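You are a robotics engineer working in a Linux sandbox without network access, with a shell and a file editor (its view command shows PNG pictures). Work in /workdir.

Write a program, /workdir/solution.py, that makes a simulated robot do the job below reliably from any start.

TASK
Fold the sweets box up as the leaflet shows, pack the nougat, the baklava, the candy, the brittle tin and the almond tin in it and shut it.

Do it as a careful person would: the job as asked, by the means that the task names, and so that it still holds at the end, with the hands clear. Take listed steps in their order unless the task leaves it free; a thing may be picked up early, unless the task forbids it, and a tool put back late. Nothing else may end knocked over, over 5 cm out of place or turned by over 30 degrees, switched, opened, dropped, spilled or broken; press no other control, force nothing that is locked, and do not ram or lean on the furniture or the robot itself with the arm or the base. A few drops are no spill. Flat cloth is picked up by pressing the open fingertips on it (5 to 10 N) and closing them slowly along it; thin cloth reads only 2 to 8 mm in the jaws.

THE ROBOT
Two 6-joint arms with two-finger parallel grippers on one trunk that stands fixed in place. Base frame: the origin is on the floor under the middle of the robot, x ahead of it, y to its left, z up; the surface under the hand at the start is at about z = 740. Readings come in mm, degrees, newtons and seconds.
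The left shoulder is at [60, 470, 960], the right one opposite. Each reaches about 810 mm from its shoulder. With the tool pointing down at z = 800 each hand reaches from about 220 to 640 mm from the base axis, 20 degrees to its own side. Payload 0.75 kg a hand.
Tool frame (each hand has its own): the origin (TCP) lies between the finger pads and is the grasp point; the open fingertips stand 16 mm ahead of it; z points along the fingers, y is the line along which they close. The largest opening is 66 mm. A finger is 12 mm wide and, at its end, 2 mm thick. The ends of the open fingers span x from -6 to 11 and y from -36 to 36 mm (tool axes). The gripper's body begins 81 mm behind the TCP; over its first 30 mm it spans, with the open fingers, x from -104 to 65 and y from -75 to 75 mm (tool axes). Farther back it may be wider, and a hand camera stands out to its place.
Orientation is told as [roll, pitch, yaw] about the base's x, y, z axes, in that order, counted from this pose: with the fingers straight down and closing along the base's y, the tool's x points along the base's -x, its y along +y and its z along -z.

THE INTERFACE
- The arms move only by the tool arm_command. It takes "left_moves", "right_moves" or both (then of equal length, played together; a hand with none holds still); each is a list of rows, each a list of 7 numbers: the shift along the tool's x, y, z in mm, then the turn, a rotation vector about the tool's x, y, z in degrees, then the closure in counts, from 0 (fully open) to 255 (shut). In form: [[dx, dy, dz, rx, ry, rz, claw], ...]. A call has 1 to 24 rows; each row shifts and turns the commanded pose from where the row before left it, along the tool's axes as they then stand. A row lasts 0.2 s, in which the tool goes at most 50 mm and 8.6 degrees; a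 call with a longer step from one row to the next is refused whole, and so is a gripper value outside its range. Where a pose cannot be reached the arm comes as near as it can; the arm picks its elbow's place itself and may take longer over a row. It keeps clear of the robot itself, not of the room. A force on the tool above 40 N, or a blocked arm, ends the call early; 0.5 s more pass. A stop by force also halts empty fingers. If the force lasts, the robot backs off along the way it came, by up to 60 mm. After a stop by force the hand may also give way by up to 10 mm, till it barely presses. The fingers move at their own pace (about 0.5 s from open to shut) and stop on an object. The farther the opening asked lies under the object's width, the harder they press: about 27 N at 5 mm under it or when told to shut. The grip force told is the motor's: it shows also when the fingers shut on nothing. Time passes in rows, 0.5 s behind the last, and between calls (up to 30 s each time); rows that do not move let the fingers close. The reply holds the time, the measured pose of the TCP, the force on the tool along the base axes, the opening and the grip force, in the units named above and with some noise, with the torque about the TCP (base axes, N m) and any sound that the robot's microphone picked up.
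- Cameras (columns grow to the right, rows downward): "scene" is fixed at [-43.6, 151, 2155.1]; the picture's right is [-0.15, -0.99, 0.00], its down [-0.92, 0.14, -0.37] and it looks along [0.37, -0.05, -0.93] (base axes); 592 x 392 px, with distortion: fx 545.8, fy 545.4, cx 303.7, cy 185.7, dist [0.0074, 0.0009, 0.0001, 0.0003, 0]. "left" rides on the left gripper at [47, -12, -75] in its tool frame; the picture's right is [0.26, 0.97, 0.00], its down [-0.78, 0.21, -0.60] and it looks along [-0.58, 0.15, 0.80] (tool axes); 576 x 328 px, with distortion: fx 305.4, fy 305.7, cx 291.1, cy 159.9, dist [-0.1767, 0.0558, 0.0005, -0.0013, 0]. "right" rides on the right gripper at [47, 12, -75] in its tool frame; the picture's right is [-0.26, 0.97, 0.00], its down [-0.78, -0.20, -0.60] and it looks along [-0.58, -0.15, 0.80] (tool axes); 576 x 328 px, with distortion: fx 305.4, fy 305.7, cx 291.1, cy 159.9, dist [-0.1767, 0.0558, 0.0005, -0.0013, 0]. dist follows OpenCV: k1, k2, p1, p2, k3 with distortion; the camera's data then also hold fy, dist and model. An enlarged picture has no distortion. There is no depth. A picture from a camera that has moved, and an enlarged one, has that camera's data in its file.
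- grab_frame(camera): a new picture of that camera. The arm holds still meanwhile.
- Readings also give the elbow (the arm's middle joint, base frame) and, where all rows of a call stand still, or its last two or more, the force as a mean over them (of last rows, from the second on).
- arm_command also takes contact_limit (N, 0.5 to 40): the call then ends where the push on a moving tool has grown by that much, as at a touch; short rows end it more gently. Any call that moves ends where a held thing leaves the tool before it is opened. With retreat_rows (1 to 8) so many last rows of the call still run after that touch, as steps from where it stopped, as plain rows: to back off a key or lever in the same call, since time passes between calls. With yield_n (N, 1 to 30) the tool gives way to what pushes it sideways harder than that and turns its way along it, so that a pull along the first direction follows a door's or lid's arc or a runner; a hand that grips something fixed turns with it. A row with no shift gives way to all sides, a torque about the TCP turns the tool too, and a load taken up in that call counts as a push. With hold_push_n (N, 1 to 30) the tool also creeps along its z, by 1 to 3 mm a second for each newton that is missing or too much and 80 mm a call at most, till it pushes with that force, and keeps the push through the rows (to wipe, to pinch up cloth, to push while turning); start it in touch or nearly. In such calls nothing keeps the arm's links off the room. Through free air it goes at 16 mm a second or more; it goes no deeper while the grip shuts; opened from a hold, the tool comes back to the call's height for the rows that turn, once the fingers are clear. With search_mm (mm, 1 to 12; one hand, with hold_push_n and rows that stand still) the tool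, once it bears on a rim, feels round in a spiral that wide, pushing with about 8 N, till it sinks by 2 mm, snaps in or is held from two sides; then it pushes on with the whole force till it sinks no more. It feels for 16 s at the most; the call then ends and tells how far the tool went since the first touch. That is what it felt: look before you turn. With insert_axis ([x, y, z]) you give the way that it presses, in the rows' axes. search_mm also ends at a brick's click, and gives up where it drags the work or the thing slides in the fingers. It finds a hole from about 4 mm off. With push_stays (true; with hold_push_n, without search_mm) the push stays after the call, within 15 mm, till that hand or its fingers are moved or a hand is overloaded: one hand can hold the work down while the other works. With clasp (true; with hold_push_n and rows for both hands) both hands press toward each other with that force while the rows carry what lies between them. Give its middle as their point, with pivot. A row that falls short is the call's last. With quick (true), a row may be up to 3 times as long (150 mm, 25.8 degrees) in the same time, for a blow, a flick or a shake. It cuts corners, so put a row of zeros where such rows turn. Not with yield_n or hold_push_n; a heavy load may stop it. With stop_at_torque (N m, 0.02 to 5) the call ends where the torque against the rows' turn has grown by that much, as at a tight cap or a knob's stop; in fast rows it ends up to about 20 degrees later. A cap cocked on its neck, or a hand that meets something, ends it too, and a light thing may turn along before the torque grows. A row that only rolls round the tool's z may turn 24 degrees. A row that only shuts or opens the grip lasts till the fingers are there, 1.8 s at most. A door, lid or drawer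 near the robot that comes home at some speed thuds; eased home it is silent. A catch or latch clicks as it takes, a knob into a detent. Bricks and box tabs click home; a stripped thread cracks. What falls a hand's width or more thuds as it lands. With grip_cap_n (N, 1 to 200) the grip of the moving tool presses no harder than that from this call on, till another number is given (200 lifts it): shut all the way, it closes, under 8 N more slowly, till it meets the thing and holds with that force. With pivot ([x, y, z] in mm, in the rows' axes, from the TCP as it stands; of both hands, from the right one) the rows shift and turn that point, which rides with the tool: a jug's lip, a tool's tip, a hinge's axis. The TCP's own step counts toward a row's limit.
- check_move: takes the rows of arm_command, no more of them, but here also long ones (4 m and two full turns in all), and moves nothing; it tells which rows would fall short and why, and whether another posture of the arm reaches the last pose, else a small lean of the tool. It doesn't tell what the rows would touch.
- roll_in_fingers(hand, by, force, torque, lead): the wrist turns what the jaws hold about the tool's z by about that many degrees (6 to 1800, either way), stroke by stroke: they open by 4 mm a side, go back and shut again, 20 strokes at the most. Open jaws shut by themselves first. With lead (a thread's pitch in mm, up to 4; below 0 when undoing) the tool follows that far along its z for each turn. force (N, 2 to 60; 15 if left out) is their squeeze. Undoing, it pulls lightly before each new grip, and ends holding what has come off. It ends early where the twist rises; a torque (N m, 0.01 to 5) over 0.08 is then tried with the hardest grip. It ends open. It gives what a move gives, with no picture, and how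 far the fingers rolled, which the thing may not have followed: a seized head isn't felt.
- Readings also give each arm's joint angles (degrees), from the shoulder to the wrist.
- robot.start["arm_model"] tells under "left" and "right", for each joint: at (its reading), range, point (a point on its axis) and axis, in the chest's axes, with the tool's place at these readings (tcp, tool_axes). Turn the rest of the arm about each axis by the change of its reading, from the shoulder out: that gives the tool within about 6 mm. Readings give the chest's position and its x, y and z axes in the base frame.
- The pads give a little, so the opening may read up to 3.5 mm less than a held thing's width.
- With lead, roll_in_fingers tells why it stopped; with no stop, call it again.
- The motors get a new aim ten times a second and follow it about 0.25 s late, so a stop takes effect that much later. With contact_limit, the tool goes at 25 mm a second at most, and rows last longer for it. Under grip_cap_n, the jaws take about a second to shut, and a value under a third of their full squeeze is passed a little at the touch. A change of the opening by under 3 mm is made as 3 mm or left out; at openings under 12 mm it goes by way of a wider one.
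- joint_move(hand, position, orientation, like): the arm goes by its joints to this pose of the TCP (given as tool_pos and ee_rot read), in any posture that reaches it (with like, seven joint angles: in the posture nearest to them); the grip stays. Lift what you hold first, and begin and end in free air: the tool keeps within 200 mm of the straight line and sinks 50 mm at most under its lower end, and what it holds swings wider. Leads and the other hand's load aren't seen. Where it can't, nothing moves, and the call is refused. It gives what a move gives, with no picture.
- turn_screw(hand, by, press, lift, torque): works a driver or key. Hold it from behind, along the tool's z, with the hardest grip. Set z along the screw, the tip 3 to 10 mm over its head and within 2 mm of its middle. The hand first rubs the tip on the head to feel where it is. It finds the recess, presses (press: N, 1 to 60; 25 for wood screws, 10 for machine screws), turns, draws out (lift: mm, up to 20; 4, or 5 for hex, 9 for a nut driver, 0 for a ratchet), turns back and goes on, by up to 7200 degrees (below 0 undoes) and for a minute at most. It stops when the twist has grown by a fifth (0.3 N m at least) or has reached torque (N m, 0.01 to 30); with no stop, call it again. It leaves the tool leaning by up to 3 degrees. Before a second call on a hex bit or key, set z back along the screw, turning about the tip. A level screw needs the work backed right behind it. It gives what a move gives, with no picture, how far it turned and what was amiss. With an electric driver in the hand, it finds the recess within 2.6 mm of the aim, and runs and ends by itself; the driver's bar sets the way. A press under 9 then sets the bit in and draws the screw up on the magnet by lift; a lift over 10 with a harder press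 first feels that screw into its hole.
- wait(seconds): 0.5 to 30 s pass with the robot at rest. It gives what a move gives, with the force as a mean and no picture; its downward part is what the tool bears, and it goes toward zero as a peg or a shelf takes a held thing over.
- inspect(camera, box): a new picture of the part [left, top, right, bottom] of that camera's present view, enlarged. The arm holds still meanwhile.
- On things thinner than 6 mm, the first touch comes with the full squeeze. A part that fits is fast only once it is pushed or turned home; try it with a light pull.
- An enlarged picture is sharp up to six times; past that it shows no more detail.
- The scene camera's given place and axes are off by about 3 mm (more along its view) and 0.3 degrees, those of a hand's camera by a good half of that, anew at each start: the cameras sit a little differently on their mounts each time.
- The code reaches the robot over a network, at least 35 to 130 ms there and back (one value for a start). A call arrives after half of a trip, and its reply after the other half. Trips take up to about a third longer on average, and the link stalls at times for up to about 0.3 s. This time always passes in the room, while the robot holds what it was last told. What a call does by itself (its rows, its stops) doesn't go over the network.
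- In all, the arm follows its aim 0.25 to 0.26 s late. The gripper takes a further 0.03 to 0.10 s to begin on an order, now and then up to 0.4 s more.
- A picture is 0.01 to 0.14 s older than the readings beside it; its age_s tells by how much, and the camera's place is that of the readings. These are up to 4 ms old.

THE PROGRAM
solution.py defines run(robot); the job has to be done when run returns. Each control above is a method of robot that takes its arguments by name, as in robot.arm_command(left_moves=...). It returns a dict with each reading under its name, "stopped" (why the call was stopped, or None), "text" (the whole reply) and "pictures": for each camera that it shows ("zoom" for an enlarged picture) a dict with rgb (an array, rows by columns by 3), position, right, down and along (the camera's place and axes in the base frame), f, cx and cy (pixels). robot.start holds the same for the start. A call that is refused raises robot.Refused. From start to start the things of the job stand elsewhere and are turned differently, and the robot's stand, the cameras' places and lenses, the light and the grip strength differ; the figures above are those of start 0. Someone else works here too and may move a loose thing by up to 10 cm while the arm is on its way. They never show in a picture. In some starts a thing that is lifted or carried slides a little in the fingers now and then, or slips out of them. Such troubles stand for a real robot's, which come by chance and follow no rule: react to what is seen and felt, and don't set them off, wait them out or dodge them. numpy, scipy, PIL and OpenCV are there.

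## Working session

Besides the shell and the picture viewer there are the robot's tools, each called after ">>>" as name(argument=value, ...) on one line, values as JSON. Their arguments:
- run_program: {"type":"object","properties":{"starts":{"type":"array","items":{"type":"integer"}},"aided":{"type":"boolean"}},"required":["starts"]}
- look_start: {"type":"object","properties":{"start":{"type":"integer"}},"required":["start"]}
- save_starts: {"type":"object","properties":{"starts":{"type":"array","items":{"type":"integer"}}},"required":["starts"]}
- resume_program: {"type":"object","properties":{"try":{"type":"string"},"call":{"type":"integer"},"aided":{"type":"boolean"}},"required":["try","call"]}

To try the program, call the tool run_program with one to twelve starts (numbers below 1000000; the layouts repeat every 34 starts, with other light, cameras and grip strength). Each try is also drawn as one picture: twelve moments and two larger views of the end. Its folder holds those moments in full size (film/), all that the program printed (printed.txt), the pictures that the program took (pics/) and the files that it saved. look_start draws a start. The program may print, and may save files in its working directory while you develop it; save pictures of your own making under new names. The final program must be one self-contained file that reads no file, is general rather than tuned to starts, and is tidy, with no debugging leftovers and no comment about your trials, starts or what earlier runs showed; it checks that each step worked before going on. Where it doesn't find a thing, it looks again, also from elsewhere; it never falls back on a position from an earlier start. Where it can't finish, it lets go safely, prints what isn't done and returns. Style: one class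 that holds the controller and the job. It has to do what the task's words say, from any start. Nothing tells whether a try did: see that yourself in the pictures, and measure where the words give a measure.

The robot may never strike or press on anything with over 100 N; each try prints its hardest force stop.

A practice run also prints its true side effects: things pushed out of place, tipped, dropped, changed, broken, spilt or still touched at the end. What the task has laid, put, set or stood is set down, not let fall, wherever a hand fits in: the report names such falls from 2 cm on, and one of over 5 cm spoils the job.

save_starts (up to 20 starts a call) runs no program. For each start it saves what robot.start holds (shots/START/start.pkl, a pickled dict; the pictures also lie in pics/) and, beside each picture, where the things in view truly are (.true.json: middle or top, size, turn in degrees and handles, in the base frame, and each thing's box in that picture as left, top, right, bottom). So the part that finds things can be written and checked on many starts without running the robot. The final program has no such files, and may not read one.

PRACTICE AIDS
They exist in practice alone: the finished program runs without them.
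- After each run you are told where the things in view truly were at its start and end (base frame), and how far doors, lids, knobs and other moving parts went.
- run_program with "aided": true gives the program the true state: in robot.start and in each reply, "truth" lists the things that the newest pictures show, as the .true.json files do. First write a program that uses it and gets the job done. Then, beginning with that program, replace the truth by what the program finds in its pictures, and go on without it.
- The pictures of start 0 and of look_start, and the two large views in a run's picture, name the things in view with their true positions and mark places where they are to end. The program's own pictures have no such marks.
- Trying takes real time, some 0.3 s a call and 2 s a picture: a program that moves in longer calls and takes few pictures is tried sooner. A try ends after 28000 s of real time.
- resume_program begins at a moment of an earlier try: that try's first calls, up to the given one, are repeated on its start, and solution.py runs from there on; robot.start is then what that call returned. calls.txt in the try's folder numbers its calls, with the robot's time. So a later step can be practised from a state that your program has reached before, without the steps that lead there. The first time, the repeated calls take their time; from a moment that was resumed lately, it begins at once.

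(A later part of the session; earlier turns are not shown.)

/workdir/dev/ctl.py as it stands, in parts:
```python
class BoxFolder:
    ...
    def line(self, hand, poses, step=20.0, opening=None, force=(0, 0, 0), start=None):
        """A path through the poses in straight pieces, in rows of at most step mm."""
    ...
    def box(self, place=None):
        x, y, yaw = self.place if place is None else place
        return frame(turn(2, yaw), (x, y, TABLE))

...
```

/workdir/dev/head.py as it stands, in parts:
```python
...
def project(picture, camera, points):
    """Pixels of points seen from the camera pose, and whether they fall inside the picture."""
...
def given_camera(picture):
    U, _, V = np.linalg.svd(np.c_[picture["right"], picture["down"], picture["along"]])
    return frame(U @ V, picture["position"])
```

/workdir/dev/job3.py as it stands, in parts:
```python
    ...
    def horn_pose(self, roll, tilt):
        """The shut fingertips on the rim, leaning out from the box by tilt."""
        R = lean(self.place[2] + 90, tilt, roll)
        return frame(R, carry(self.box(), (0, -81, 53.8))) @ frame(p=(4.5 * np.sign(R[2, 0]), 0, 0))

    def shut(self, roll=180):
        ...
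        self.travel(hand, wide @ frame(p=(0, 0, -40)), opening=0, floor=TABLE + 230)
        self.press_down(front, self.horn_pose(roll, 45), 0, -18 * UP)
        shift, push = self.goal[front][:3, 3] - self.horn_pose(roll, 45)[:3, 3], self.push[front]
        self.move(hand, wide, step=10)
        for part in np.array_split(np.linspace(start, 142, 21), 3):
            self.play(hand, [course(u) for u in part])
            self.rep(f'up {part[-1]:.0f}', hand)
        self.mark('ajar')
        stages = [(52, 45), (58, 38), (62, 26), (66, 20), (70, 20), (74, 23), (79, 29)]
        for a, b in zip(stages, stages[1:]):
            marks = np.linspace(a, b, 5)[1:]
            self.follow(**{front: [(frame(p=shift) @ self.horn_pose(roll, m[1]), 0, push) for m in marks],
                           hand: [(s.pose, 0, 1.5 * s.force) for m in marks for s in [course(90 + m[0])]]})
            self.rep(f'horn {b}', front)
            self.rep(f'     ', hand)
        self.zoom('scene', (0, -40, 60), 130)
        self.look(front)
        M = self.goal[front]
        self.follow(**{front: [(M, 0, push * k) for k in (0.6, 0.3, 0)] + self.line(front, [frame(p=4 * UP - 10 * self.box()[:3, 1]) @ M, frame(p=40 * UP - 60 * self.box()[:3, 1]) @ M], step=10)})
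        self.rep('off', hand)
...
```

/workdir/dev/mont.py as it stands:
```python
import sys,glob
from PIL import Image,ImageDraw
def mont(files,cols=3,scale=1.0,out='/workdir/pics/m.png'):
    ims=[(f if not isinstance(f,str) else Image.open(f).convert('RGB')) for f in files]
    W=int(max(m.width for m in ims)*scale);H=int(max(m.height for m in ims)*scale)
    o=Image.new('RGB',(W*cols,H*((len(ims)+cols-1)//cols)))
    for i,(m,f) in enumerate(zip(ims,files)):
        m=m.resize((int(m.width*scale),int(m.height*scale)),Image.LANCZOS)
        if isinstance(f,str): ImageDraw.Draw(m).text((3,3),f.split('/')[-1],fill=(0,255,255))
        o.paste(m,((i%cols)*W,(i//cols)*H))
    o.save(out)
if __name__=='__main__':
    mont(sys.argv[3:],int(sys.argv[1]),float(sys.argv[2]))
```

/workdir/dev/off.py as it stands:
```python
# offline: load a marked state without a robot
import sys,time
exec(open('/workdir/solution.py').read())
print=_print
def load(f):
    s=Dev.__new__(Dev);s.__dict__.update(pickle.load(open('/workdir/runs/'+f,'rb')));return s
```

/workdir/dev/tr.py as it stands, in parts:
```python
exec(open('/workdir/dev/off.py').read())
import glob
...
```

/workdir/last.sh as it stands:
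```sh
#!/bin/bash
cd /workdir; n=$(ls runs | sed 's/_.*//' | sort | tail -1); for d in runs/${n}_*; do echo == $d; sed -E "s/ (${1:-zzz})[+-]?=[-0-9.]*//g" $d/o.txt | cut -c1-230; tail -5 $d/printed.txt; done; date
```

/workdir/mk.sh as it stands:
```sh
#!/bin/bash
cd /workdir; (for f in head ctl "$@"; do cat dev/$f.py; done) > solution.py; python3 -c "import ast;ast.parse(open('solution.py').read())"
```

View /workdir/pics/m.png

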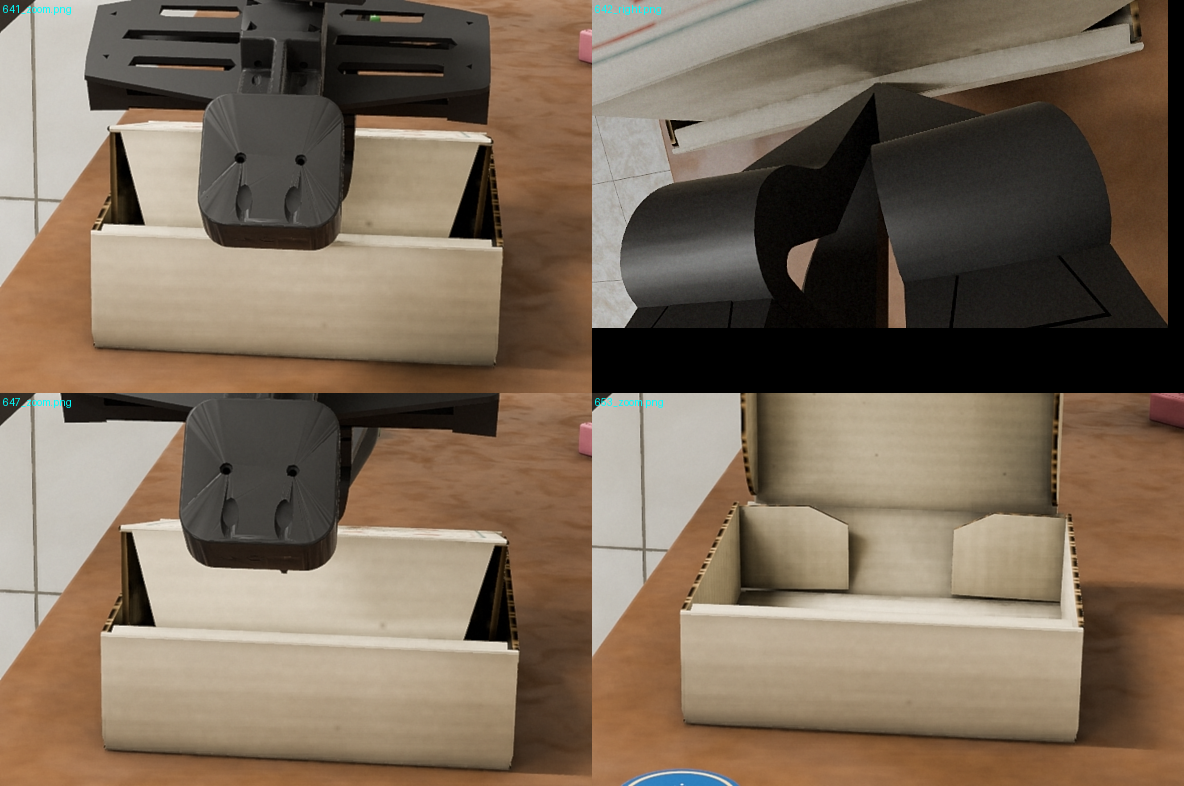

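```bash
cd /workdir && python3 - <<'E'
t=open('dev/job3.py').read()
t=t.replace("(0, -81, 53.8)","(0, -79.5, 53.8)")
t=t.replace("stages = [(52, 45), (58, 38), (62, 26), (66, 20), (70, 20), (74, 23), (79, 29)]","stages = [(52, 45, 0), (58, 38, 1), (62, 27, 4), (66, 23, 6), (70, 23, 7), (74, 23, 7), (78, 26, 7)]")
t=t.replace("self.horn_pose(roll, m[1]), 0, push)","self.horn_pose(roll, m[1]), 0, push + m[2] * self.box()[:3, 1])")
open('dev/job3.py','w').write(t)
E
./mk.sh job job2 job3 dbg e1
```

```text
(no output)
```

>>> resume_program(try="046_start11", call=547, aided=true)

```text
start 11: the program ran to its end; ended at 979 s after 29 calls; force stops 0; side effects: none; picture: runs/048_start11/film.png
truly, at the start (base frame, mm): sweets box middle [406.0, 5.0, 741.0], turned 2.0 degrees; nougat middle [379.0, 410.0, 750.0], turned -50.0 degrees; sweets box inside top [406.0, 7.0, 743.0], turned 2.0 degrees; baklava middle [578.0, 377.0, 750.0], turned 137.0 degrees; candy middle [650.0, 348.0, 750.0], turned -89.0 degrees; brittle tin middle [679.0, -324.0, 750.0], turned 46.0 degrees; almond tin middle [353.0, -310.0, 750.0], turned 44.0 degrees; sweets box left front ear middle [301.0, -109.0, 741.0], turned to -0.0 degrees (shut 90.0, open 0.0); sweets box front wall middle [410.0, -104.0, 741.0], turned to -0.0 degrees (shut 90.0, open 0.0); sweets box left side middle [297.0, 1.0, 741.0], turned to 0.0 degrees (shut 90.0, open 0.0); sweets box wall top middle [411.0, -132.0, 741.0], turned to -0.0 degrees (shut 90.0, open 0.0); sweets box inner wall middle [412.0, -160.0, 741.0], turned to -0.0 degrees (shut 90.0, open 0.0); sweets box right front ear middle [519.0, -101.0, 741.0], turned to -0.0 degrees (shut 90.0, open 0.0); sweets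 box left back ear middle [293.0, 110.0, 741.0], turned to 0.0 degrees (shut 90.0, open 0.0); sweets box right side middle [515.0, 9.0, 741.0], turned to 0.0 degrees (shut 90.0, open 0.0); sweets box back wall middle [402.0, 114.0, 741.0], turned to -0.0 degrees (shut 90.0, open 0.0)
truly, at the end (base frame, mm): sweets box middle [409.0, -76.0, 741.0], turned 2.0 degrees; nougat middle [379.0, 410.0, 750.0], turned -50.0 degrees; baklava middle [578.0, 377.0, 750.0], turned 137.0 degrees; candy middle [650.0, 348.0, 750.0], turned -89.0 degrees; brittle tin middle [679.0, -324.0, 750.0], turned 46.0 degrees; almond tin middle [353.0, -310.0, 750.0], turned 44.0 degrees; sweets box wall top middle [412.0, -157.0, 792.0], turned to 82.1 degrees (shut 90.0, open 0.0); sweets box front wall middle [412.0, -160.0, 767.0], turned to 89.5 degrees (shut 90.0, open 0.0); sweets box inner wall middle [412.0, -153.0, 768.0], turned to 97.0 degrees (shut 90.0, open 0.0); sweets box lid flap middle [412.0, -148.0, 764.0], turned to 85.0 degrees (shut 90.0, open 0.0); sweets box left side middle [325.0, -79.0, 767.0], turned to 89.7 degrees (shut 90.0, open 0.0); sweets box left lid wing middle [330.0, -74.0, 769.0], turned to 89.9 degrees (shut 90.0, open 0.0); sweets box lid middle [409.0, -69.0, 788.0], turned to 94.7 degrees (shut 90.0, open 0.0); sweets box right lid wing middle [487.0, -68.0, 769.0], turned to 94.6 degrees (shut 90.0, open 0.0); sweets box right side middle [493.0, -73.0, 767.0], turned to 89.7 degrees (shut 90.0, open 0.0); sweets box left back ear middle [350.0, 3.0, 767.0], turned to 89.7 degrees (shut 90.0, open 0.0)
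truly, parts that move: sweets box left front ear turns from 90 (shut) to 0 (open) degrees: -0 at the start, -0 to -0 on the way, -0 at the end; sweets box front wall turns from 90 (shut) to 0 (open) degrees: -0 at the start, -0 to 89.7 on the way, 89.5 at the end; sweets box left side turns from 90 (shut) to 0 (open) degrees: 0 at the start, 0 to 89.7 on the way, 89.7 at the end; sweets box wall top turns from 90 (shut) to 0 (open) degrees: -0 at the start, -0 to 82.2 on the way, 82.1 at the end; sweets box inner wall turns from 90 (shut) to 0 (open) degrees: -0 at the start, -0 to 97 on the way, 97 at the end; sweets box right front ear turns from 90 (shut) to 0 (open) degrees: -0 at the start, -0 to -0 on the way, -0 at the end; sweets box left back ear turns from 90 (shut) to 0 (open) degrees: 0 at the start, 0 to 92.1 on the way, 89.7 at the end; sweets box right side turns from 90 (shut) to 0 (open) degrees: 0 at the start, 0 to 89.7 on the way, 89.7 at the end
```

```bash
cd /workdir && ./last.sh 'fear|side|front|rim|inner|wing|bear'; n=$(ls runs | tail -1); python3 dev/mont.py 2 0.8 $(ls runs/$n/pics/*zoom.png runs/$n/pics/*right.png | sort| tail -4)
```

```text
== runs/048_start11
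plan ['back', 'lid'] 12.4 [18.  0.] left [ 0.  -0.7 -0.7] [12.4 -3. ] [  0.2 -76.8  56.7] [ 0.   0.7 -0.7] 0
552 press tip [ -0.4 -75.5  55.9] e [ 0.1  0.1 -0.2] F [ 2.   1.3 15.5] w 0.0 | 408 -73 741 3.0  flap=78.4 lid=12.4
554 up 82 tip [ -3.3 121.4 145. ] e [-3.3 -1.6  0.5] F [-2.5  3.3  0.2] w 0.0 | 408 -73 742 3.0  lid=15.3 flap=78.4 back=66.9
555 up 112 tip [ -2.2  57.2 123. ] e [-2.2 -1.3  0.4] F [-2.4  3.9  1.1] w 0.0 | 408 -73 742 3.0  lid=21.6 flap=78.4 back=90.5
556 up 142 tip [-0.9 24.7 98.8] e [-0.9 -1.3 -0.9] F [-3.4  4.6  2.6] w 0.0 | 408 -73 742 3.0  lid=52.3 flap=78.4 back=90.5
MARK ajar call 556 t 920.4
557 horn (58, 38, 1) tip [ -0.7 -75.3  54.9] e [-0.2 -0.1 -0.8] F [1.4 0.2 9.8] w 0.0 | 408 -73 741 3.0  lid=59.3 flap=78.4 back=90.5
557       tip [-1.1 20.2 91.9] e [-1.1 -1.3 -1.8] F [-2.7  4.3  1.3] w 0.0 | 408 -73 741 3.0  lid=59.3 flap=78.4 back=90.5
558 horn (62, 27, 4) tip [ -0.7 -76.1  53.5] e [-0.2 -1.3 -1.5] F [ 2.6 -2.2  8.9] w 0.0 | 408 -74 741 3.0  lid=59.2 flap=86.5 back=90.5
558       tip [-0.  19.1 91.9] e [-0.   0.3  2.5] F [-5.2  9.   6.5] w 0.0 | 408 -74 741 3.0  lid=59.2 flap=86.5 back=90.5
559 horn (66, 23, 6) tip [ -2.9 -72.1  48.9] e [-2.4  2.5 -5.8] F [ 0.2 -3.4 10.7] w 0.0 | 409 -74 741 3.0  lid=64.5 flap=106.8 back=90.5
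559       tip [ 0.2 15.9 86.6] e [ 0.2 -0.6  1.5] F [-4.3  5.1  4.9] w 0.0 | 409 -74 741 3.0  lid=64.5 flap=106.8 back=90.5
560 horn (70, 23, 7) tip [ -2.9 -72.   48.9] e [-2.4  2.6 -5.8] F [ 5.5 -0.7  8.1] w 0.0 | 409 -74 741 3.0  lid=68.5 flap=111.9 back=90.5
560       tip [ 0.4 13.8 82.2] e [ 0.4 -0.6  1.6] F [-3.9  6.6  5.6] w 0.0 | 409 -74 741 3.0  lid=68.5 flap=111.9 back=90.5
561 horn (74, 23, 7) tip [ -3.  -72.   48.9] e [-2.5  2.6 -5.8] F [ 5.9 -0.8  8.2] w 0.0 | 409 -74 741 3.0  flap=117.0 lid=73.9 back=90.5
561       tip [-0.  11.9 76.3] e [-0.  -0.8  0.4] F [-3.6  5.2  6.1] w 0.0 | 409 -74 741 3.0  flap=117.0 lid=73.9 back=90.5
562 horn (78, 26, 7) tip [ -7.3 -72.3  48.8] e [-6.8  2.4 -6.1] F [ 2.6 -3.2 10. ] w 0.0 | 408 -75 741 2.0  flap=118.9 lid=74.7 back=90.5
562       tip [ 0.3 10.5 75.2] e [ 0.3 -0.7  4.1] F [-4.   8.6  8.1] w 0.0 | 408 -75 741 2.0  flap=118.9 lid=74.7 back=90.5
565 off tip [ 1.  10.4 71. ] e [ 1.  -0.8 -0.1] F [-2.1  3.4  3.1] w 0.0 | 409 -76 741 2.0  lid=81.2 flap=93.8 back=88.1
566 down tip [ 1.1  8.  56.7] e [ 1.1 -0.8  0.5] F [-2.1  1.5  4.4] w 0.0 | 409 -76 741 2.0  lid=92.4 back=89.0
567 press 3 tip [ 2.8  8.6 55.4] e [ 2.8 -0.2 -0.7] F [ 2.  -2.6  5.2] w 0.0 | 409 -76 741 2.0  lid=93.0 back=89.4
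568 press 6 tip [ 2.8  8.8 55.2] e [ 2.8 -0.  -0.9] F [ 2.4 -0.7 10.2] w 0.0 | 409 -76 741 2.0  lid=93.2 back=89.2
MARK pressed call 569 t 935.8
571 free tip [  1.   37.1 116.9] e [ 1.   1.5 -3.9] F [ 2.4 -2.9 -1.1] w 0.0 | 409 -76 741 2.0  lid=94.7 flap=85.0 back=87.6
573 fix [409. -76.   2.]  | 409 -76 741 2.0  flap=85.0 lid=94.7
576 fix [409. -76.   2.]  | 409 -76 741 2.0  flap=85.0 lid=94.7
MARK end call 576 t 978.7
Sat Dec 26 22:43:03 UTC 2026
```

View /workdir/pics/m.png

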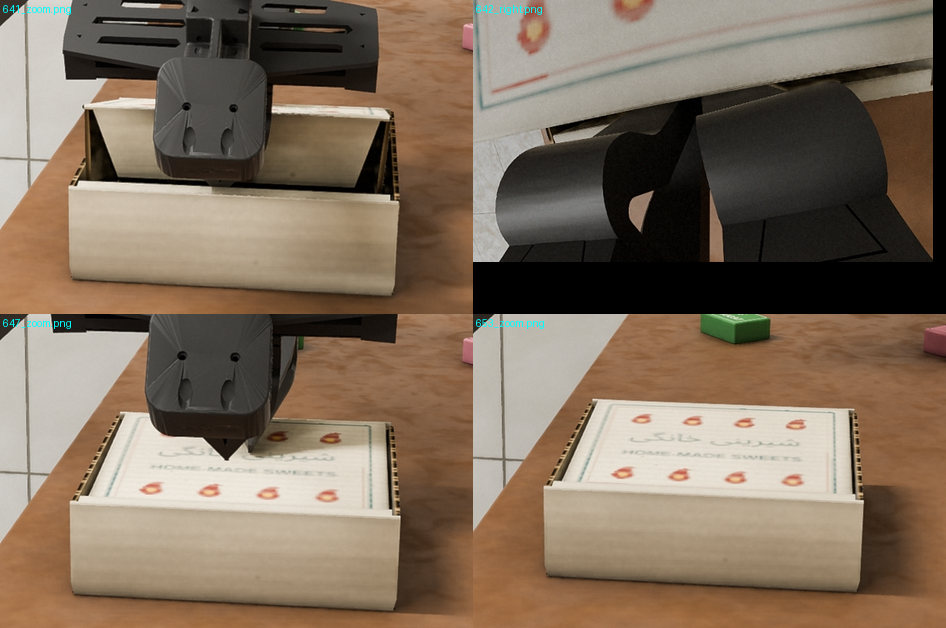

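```bash
cd /workdir && python3 - <<'E'
import pickle
log=pickle.load(open('runs/048_start11/log.pkl','rb'))
print([(i,r.get('heard')) for i,(c,k,r,*_) in enumerate(log) if r.get('heard')])
E
cat > dev/top2.py <<'E'
exec(open('/workdir/dev/off.py').read())
import json
tiles=[]
for k in range(24):
    st=pickle.load(open(f'/workdir/shots/{k}/start.pkl','rb'));p=st['pictures']['scene'];C=given_camera(p)
    xs=np.arange(900,100,-4.);ys=np.arange(620,-620,-4.)
    G=np.stack([*np.meshgrid(xs,ys,indexing='ij'),np.full((len(xs),len(ys)),740.)],-1)
    px,seen=project(p,C,G);im=cv2.remap(np.asarray(p['rgb']),*np.float32(px).transpose(2,0,1),cv2.INTER_LINEAR)*seen[...,None].astype(np.uint8)
    im=np.ascontiguousarray(im)
    for x in range(200,900,100): cv2.line(im,(0,int((900-x)/4)),(12,int((900-x)/4)),(0,255,255),1)
    for x in (300,650): im[int((900-x)/4),::3]=(0,255,0)
    cv2.putText(im,str(k),(14,16),0,.6,(255,255,0),2);tiles.append(im)
cv2.imwrite('/workdir/pics/m.png',np.vstack([np.hstack(tiles[i:i+4]) for i in range(0,24,4)])[...,::-1])
E
python3 dev/top2.py
```

```text
[]
```

View /workdir/pics/m.png

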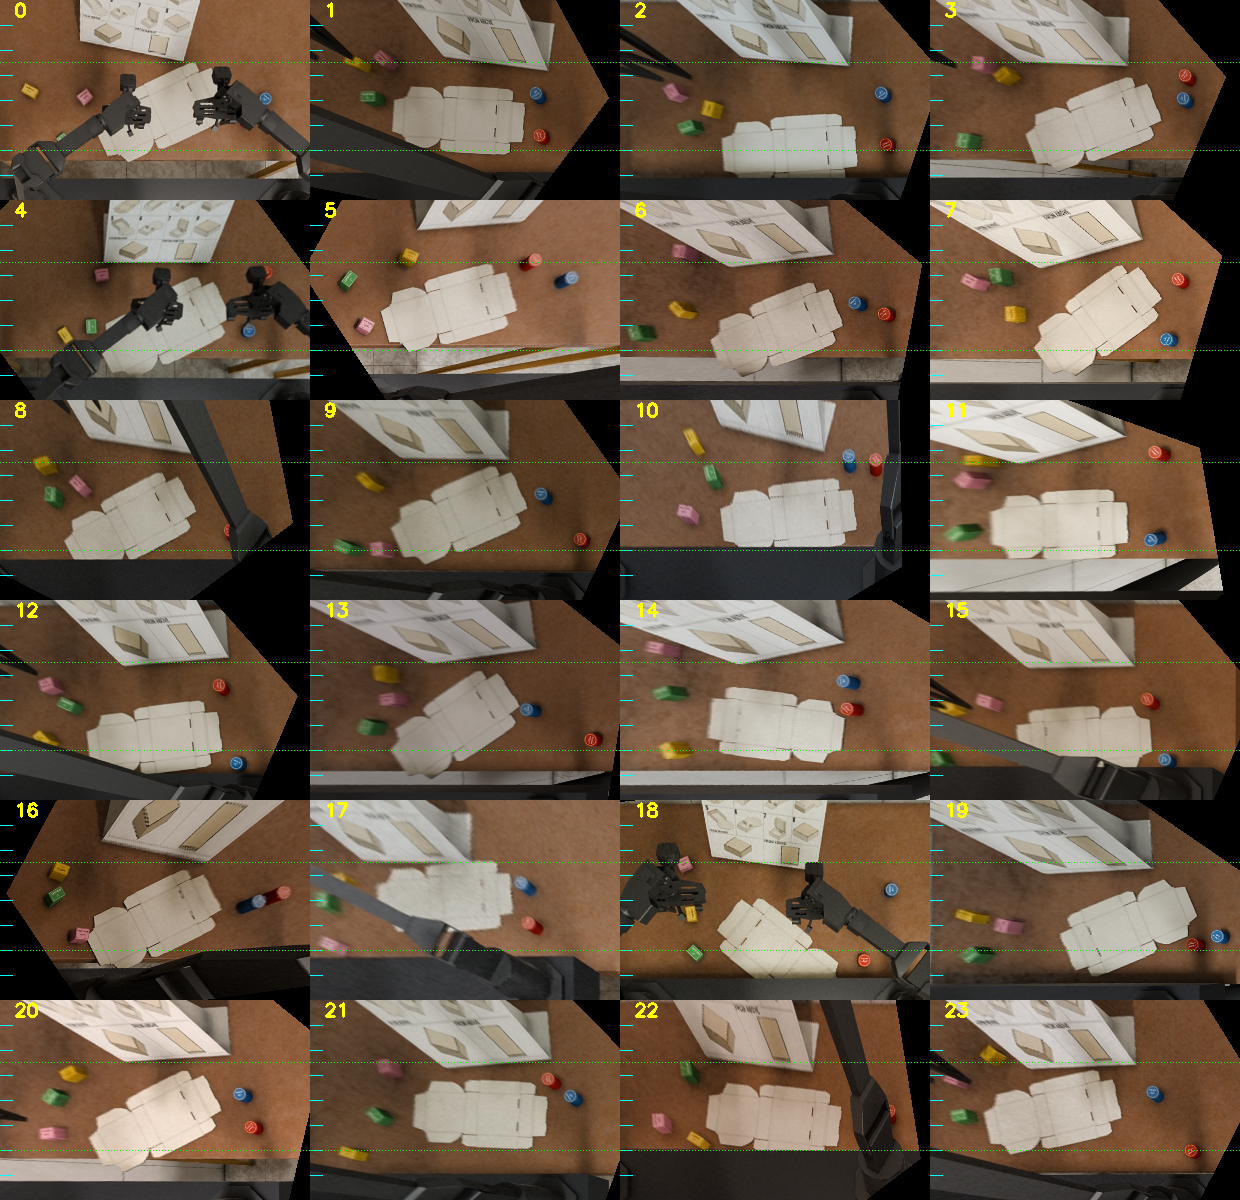

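```bash
cd /workdir && for n in 041 042; do sed -n '/^STATE=/,$p' runs/${n}_start11/solution.py; sed -E 's/ (bear|wing|flap|lid|back)[+-]?=[-0-9.]*//g' runs/${n}_start11/o.txt | cut -c1-200; done; diff <(sed -n '/def roll_step/,/def lift_step/p' dev/job2.py) <(sed -n '/def roll_step/,/^import pickle/p' runs/042_start11/solution.py)
```

```text
STATE='030_start11/sides.pkl'
def exp(s):
    s.folds['side',1]=86.9
    fix(s)
    for k,d in ((-1,10),(1,28)):
        s.tuck(('front ear',k),146,d)
        homes(s);fix(s)
    s.mark('ears')
    assert min(s.folds['front ear',k] for k in(1,-1))>60
    s.pinch('inner',49,0)
    homes(s);fix(s);s.mark('b')
144 fix [397.5 -73.9   3.6]  | 397 -74 741 4.0  fear-=-6.1 fear+=-12.4 side-=84.0
plan [('front ear', -1)] 2.4 [ 2.4 -4. ] right [ 0.   0.3 -1. ] [18.  -0.4] [ 0.  30.   5.6] [ 0.  -0.6 -0.8] 66.0
152 press tip [ 1.1 28.8  6.9] e [-0.   0.1 -0.3] F [ 4.3 -5.6 17.9] w 65.7 | 397 -74 741 4.0  side+=86.9 side-=84.0 fear-=-6.1
167 got 148 off 0.9 gain 0.72 tip [-59.9 -35.1  10.3] e [-0.8 -0.1 -0.8] F [ 4.4  1.5 -0.4] w 10.5 | 395 -74 741 3.0  fear-=147.7 side-=84.9 side+=86.8
168 dwelt tip [-61.  -34.8  10.7] e [-2.   0.1 -0.4] F [ 3.5  2.2 -0.9] w 10.7 | 394 -74 741 3.0  fear-=148.2 side-=83.9 side+=86.8
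169 eased tip [-37.7 -83.   15.1] e [-1.6  0.  -1.7] F [ 2.8  1.8 -2.4] w 17.8 | 394 -74 741 3.0  fear-=88.4 side+=86.8 side-=81.0
172 free tip [-37.7 -94.6 100.8] e [-0.8  0.2 -0.2] F [-0.2 -0.1 -2.6] w 31.7 | 394 -73 741 3.0  fear-=88.4 side+=86.8 side-=81.0
174 fix [394.  -73.2   3.3]  | 394 -73 741 3.0  fear-=88.4 fear+=-12.4 side-=81.0
plan [('front ear', 1)] 4.3 [5.1 0. ] right [ 0.  0. -1.] [9.7 0.6] [ 0.  10.   6.2] [ 0.  -0.7 -0.7] 66.0
182 press tip [0.9 9.  8. ] e [ 0.1  0.3 -0.4] F [ 0.5 -5.3 18. ] w 65.9 | 395 -74 741 3.0  side+=86.8 side-=81.0 fear-=88.4 fear+=-12.4
197 got 149 off 3.4 gain 0.99 tip [ 59.6 -38.6  10.5] e [ 3.  -2.   0.3] F [-4.6 -4.4  0.3] w 5.9 | 395 -74 741 3.0  fear+=148.0 side+=83.5 side-=81.0 fear-=88.3
198 dwelt tip [ 60.3 -37.6  10.7] e [ 3.8 -1.   0.5] F [-3.  -2.7  2.1] w 6.1 | 395 -73 741 3.0  fear+=148.8 side+=83.3 side-=81.0 fear-=88.3
199 eased tip [ 35.9 -87.9  12.4] e [-0.6 -0.5 -1.7] F [ 3.7  2.7 -1.9] w 8.0 | 395 -73 741 3.0  fear+=85.6 side+=84.6 side-=80.9 fear-=88.3
202 free tip [ 37.5 -88.1  98.2] e [ 0.9 -0.7 -0.9] F [-0.2 -0.9 -1.7] w 21.0 | 395 -73 741 3.0  fear+=85.5 side+=84.6 side-=80.9 fear-=88.3
204 fix [395.  -73.2   3.3]  | 395 -73 741 3.0  fear-=88.3 fear+=85.5 side-=80.9
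MARK ears call 204 t 338.0
pinch inner ('right', 0, 0, -1) 3.6
209 shut x -2.3 g 15.0 tip [   0.6 -165.6    1.9] e [ 0.6 -0.6  0.2] F [ 0.   0.1 17.8] w 53.8 | 395 -76 742 3.0  rim=0.7 fear+=85.5 fear-=88.2 side+=84.6 side-=80.9
210 roll 39.7 tip [   0.5 -161.7   19.3] e [ 0.5 -2.1 -0.7] F [-2.2 -2.4 19.7] w 44.3 | 395 -74 742 3.0  inner=39.5 rim=3.7 fear+=81.2 fear-=88.2 side+=84.9 side-=80.9
214 fix [396.9 -70.2   2.9]  | 397 -70 742 3.0  inner=14.2 fear-=88.1 fear+=80.9 side-=80.9
MARK b call 214 t 352.9
MARK end call 214 t 352.9
STATE='040_start11/end.pkl'
def exp(s):
    s.ncall=283
    s.folds.update({'front':90,'rim':85,'inner':95,('side',1):89,('side',-1):89,('front ear',1):90,('front ear',-1):90,('back ear',-1):-6,('back ear',1):-12})
    for h in HANDS: s.goal[h]=s.pose(h)
    s.claw={'left':255,'right':130}
    s.call('arm_command',right_moves=[[0,0,-15,0,0,0,130]]*5,grip_cap_n=200)
    for h in HANDS: s.anchor(h)
    homes(s);fix(s)
    for k in (-1,1):
        s.tuck(('back ear',k),146,10)
        homes(s);fix(s)
    s.mark('bears')
    for n,m,g in ((('wing',-1),228,145),(('wing',1),228,145),('flap',0,125)):
        s.pinch(n,42,m)
        homes(s);fix(s)
        s.bend(n,42,m,g,180,10)
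        homes(s);fix(s)
        s.mark('w'+str(g))
288 fix [398.9 -60.4   5. ]  | 399 -60 742 5.0  rim=82.2 fear-=89.6 front=89.5 inner=96.9 side-=89.0
Traceback (most recent call last):
  File "solution.py", line 963, in run
    try: exp(s)
         ~~~^^^
  File "solution.py", line 1016, in exp
    s.tuck(('back ear',k),146,10)
    ~~~~~~^^^^^^^^^^^^^^^^^^^^^^^
  File "solution.py", line 863, in tuck
    hand, course, *hold = self.plan(courses, np.linspace(start, goal, 5), spots, [name])
                          ~~~~~~~~~^^^^^^^^^^^^^^^^^^^^^^^^^^^^^^^^^^^^^^^^^^^^^^^^^^^^^
  File "solution.py", line 764, in plan
    raise Failed(f"no room for both hands at the {moving[0]}")
<run_path>.Failed: no room for both hands at the ('back ear', -1)

MARK end call 288 t 413.5
26c26
<         spots = [((0, d, CARD), -d / 12) for d in (20, 40)]
---
>         spots = [((0, d), -d / 12) for d in (20, 40)]
43c43,44
<     def lift_step(self, name, along, out, finger, angle):
---
> 
> import pickle,os,time
```

```bash
cd /workdir && for n in 037 038 039 040; do echo "#### $n"; sed -n '/^STATE=/,$p' runs/${n}_start11/solution.py | cut -c1-220; done | tail -62; for n in 037 040; do sed -E 's/ (bear|wing|flap|lid|back|fear|side)[+-]?=[-0-9.]*//g' runs/${n}_start11/o.txt | cut -c1-170|tail -22; done
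```

```text
STATE='036_start11/end.pkl'
def exp(s):
    s.ncall=279
    s.anchor('left')
    s.place=np.array([394,-53,3.3]);s.folds.update(s.angles())
    s.move('left',frame(p=(0,40,60))@s.goal['left'])
    best=[]
    for heading in range(240,330,10):
        for tilt in (10,20,30,40,50):
            for roll in (0,180):
                R=lean(heading,tilt,roll);M=s.viewpoint('left',carry(s.box(),(-46,-76,3)),150,R)
                C=M@frame(p=-TIP)@s.mount['left'];d=s.box()[:3,:3].T@C[:3,2]
                if s.margin('left',M)>5 and M[2,3]>TABLE+30:
                    r=min(room_between(hand_balls('left',M,66),hand_balls('right',s.pose('right'),8)),s.room(hand_balls('left',M,66),s.standing(s.folds)))
                    if r>15: best.append((-d[1],heading,tilt,roll,M))
    b=max(best,key=lambda o:o[0]);print(b[:4])
    s.travel('left',b[4],opening=66,floor=TABLE+120)
    s.look('left')
    s.zoom('left',(-46,-76,3),40)
    s.rep('x','right')
#### 038
STATE='036_start11/end.pkl'
def exp(s):
    s.ncall=279
    s.anchor('left')
    s.place=np.array([394,-53,3.3]);s.folds.update(s.angles())
    s.move('left',frame(p=(0,40,60))@s.goal['left'])
    peek(s,'left',(-46,-76,3),(0,-1,-.8),45)
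    s.look('left')
    s.rep('x','right')
#### 039
STATE='036_start11/end.pkl'
def exp(s):
    s.ncall=275
    for g in (5,7,9,11,14,18):
        s.call('arm_command',right_moves=[[0,0,0,0,0,0,255]]*8,grip_cap_n=g)
        s.rep(f'cap {g} g {s.reply["right_finger_force"]} L {s.reply["left_contact_force"][2]}','right')
    for g in (8,5,3,1):
        s.call('arm_command',right_moves=[[0,0,0,0,0,0,255]]*8,grip_cap_n=g)
        s.rep(f'cap {g} g {s.reply["right_finger_force"]} L {s.reply["left_contact_force"][2]}','right')
    s.call('arm_command',right_moves=[[0,0,0,0,0,0,130]]*3)
    s.rep('open','right')
    s.call('arm_command',left_moves=[[0,0,-8,0,0,0,255]]*7)
    s.rep('off','left')
#### 040
STATE='036_start11/end.pkl'
def exp(s):
    log=pickle.load(open('/workdir/runs/036_start11/log.pkl','rb'))
    s.ncall=270
    s.call('arm_command',right_moves=[[0,0,0,0,0,0,255]]*5,grip_cap_n=12)
    s.rep('shut','right')
    s.call('arm_command',right_moves=[[0,0,0,0,0,0,255]]*5,grip_cap_n=5)
    s.rep('shut','right')
    for c,k,*_ in log[8:13]:
        s.call(c,**k);s.rep(f'press w {s.width("right")} g {s.reply["right_finger_force"]}','left')
    for g in (3,1,8,14):
        s.call('arm_command',right_moves=[[0,0,0,0,0,0,255]]*8,grip_cap_n=g)
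        s.rep(f'cap {g} g {s.reply["right_finger_force"]} L {s.reply["left_contact_force"][2]}','right')
    s.call('arm_command',right_moves=[[0,0,0,0,0,0,130]]*3)
    s.rep('open','right')
    for c,k,*_ in log[16:17]:
        s.call(c,**k);s.rep(f'off','left')
Traceback (most recent call last):
  File "solution.py", line 962, in run
    try: exp(s)
         ~~~^^^
  File "solution.py", line 1004, in exp
    b=max(best,key=lambda o:o[0]);print(b[:4])
ValueError: max() iterable argument is empty

MARK end call 281 t 400.0
271 shut tip [ -2.2 -79.8  23.2] e [ -2.7  -1.1 -16.7] F [ 1.7 -0.5  2.3] w 9.4 | 396 -57 742 4.0  inner=121.3 front=90.5 rim=55.9
272 shut tip [ -2.5 -79.8  23. ] e [ -3.   -1.1 -16.8] F [ 1.2 -0.8  2.7] w 9.4 | 396 -57 742 4.0  inner=120.5 front=90.5 rim=57.1
273 press w 9.2 g 6.7 tip [-65.1 -78.7  58.1] e [ 35.4 -25.  -47.3] F [-1.2  4.5  6.3] w 0.0 | 396 -57 742 4.0  inner=120.1 front=90.5 rim=57.8
274 press w 9.2 g 5.6 tip [-65.1 -78.7  57.8] e [ 35.4 -25.  -47.6] F [ 0.9 -2.1 10. ] w 0.0 | 396 -57 742 4.0  inner=119.9 front=90.5 rim=58.6
275 press w 8.8 g 4.9 tip [-65.3 -78.2  57.3] e [ 35.2 -24.5 -48.2] F [ 1.5 -4.5 15.5] w 0.0 | 396 -57 742 4.0  inner=119.3 front=90.5 rim=59.9
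276 press w 8.8 g 4.6 tip [-65.4 -77.9  56.9] e [ 35.  -24.2 -48.5] F [ 1.  -4.3 21.4] w 0.0 | 396 -57 741 4.0  inner=116.4 front=90.5 rim=63.2
277 press w 9.0 g 5.7 tip [-65.4 -77.4  56.2] e [ 35.  -23.7 -49.2] F [ 2.1 -3.9 24.6] w 0.0 | 396 -57 742 4.0  inner=109.4 front=90.5 rim=70.7
278 cap 3 g 4.0 L 26.9 tip [ -2.8 -80.   22.5] e [ -3.3  -1.2 -17.4] F [ 0.1 -0.4  0. ] w 9.2 | 396 -57 741 4.0  inner=100.6 front=90.5 rim=79.8 heard: click, click
279 cap 1 g 3.6 L 27.8 tip [ -2.9 -80.   22.4] e [ -3.4  -1.2 -17.5] F [-0.  -0.2  0.1] w 9.2 | 396 -57 741 4.0  inner=99.3 front=90.5 rim=81.1
280 cap 8 g 6.6 L 27.6 tip [ -3.  -80.   22.3] e [ -3.5  -1.2 -17.6] F [-0.6  0.1 -0.3] w 9.2 | 396 -57 741 4.0  inner=98.7 front=90.5 rim=81.8
281 cap 14 g 12.2 L 28.5 tip [ -3.1 -79.9  22.3] e [ -3.6  -1.1 -17.6] F [-0.  -0.3  0. ] w 8.8 | 396 -57 741 4.0  inner=98.4 front=90.5 rim=82.1
282 open tip [ -3.7 -80.3  22.1] e [ -4.2  -1.5 -17.7] F [-0.6 -1.1 -0.4] w 31.9 | 396 -57 742 4.0  inner=96.8 front=90.5 rim=83.7
283 off tip [-101.7  -54.   102.1] e [-1.3 -0.3 -3.4] F [ 1.1 -4.9 -2.3] w 0.0 | 399 -60 742 5.0  inner=96.9 front=89.5 rim=82.2
MARK end call 283 t 406.8
```

```bash
cd /workdir && cat runs/048_start11/pics/641_zoom.json; echo; cat runs/048_start11/pics/*_scene.json | head -c 700; echo; python3 - <<'E'
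import pickle
log=pickle.load(open('runs/048_start11/log.pkl','rb'))
for c,k,r,*_ in log:
    if c in('inspect','grab_frame'): print(c,k,list(r.keys()),r['text'][:300]); 
    if c=='grab_frame': break
print(log[3][2]['text'][:1200])
E
```

```text
{"position": [495.4, -921.1, 1068.5], "right": [0.9869, 0.1613, 0.0], "down": [0.0427, -0.2615, -0.9643], "along": [-0.1556, 0.9516, -0.2649], "f": 1960.7, "cx": 190.7, "cy": 98.9, "age_s": 0.111}
{"position": [495.4, -921.1, 1068.5], "right": [0.9869, 0.1613, 0.0], "down": [0.0427, -0.2615, -0.9643], "along": [-0.1556, 0.9516, -0.2649], "f": 489.9, "cx": 303.7, "cy": 185.7, "fy": 489.6, "dist": [0.0074, 0.0009, 0.0001, 0.0003, 0], "model": "radial", "age_s": 0.119}{"position": [495.4, -921.1, 1068.5], "right": [0.9869, 0.1613, 0.0], "down": [0.0427, -0.2615, -0.9643], "along": [-0.1556, 0.9516, -0.2649], "f": 489.9, "cx": 303.7, "cy": 185.7, "fy": 489.6, "dist": [0.0074, 0.0009, 0.0001, 0.0003, 0], "model": "radial", "age_s": 0.113}{"position": [495.4, -921.1, 1068.5], "right": [0.9869, 0.1613, 0.0], "down": [0.0427, -0.2615, -0.9643], "along": [-0.1556, 0.9516, -0.2649], "f": 489.9,
inspect {'camera': 'scene', 'box': [256, 161, 404, 259]} ['stopped', 'text', '4.00 times; it has an f, cx and cy of its own', 'truth'] 4.00 times; it has an f, cx and cy of its own
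grab_frame {'camera': 'right'} ['stopped', 'text', 'taken', 'truth'] taken
clock: 911.5
left_tool_pos: [398.6, 179.9, 925.3]
left_ee_rot: [-0.1, -46.9, -86.3]
left_contact_force: [-0.2, 0.1, 0.8]
left_torque: [-0.01, 0.01, -0.01]
left_gripper_width: 0.0
left_finger_force: 24.2
left_joint angles: [23.7, 11.8, 0.0, 115.0, 61.8, 47.4, -104.6]
left_elbow: [170.0, 422.0, 1241.0]
right_tool_pos: [419.6, -160.3, 810.0]
right_ee_rot: [-1.7, 46.7, -91.7]
right_contact_force: [-3.2, -1.3, 7.3]
right_torque: [0.01, -0.02, -0.02]
right_gripper_width: 0.0
right_finger_force: 23.2
right_joint angles: [24.4, 32.3, 0.0, 109.3, 73.7, 44.0, 56.5]
right_elbow: [252.0, -383.0, 1182.1]
right joints allow a turn about the tool's z of: [120.0, -230.0]
chest position: [-0.2, -0.0, 960.1]
chest axes: [[1.0, 0.0, 0.0002], [0.0, 1.0, 0.0], [-0.0002, 0.0, 1.0]]
```

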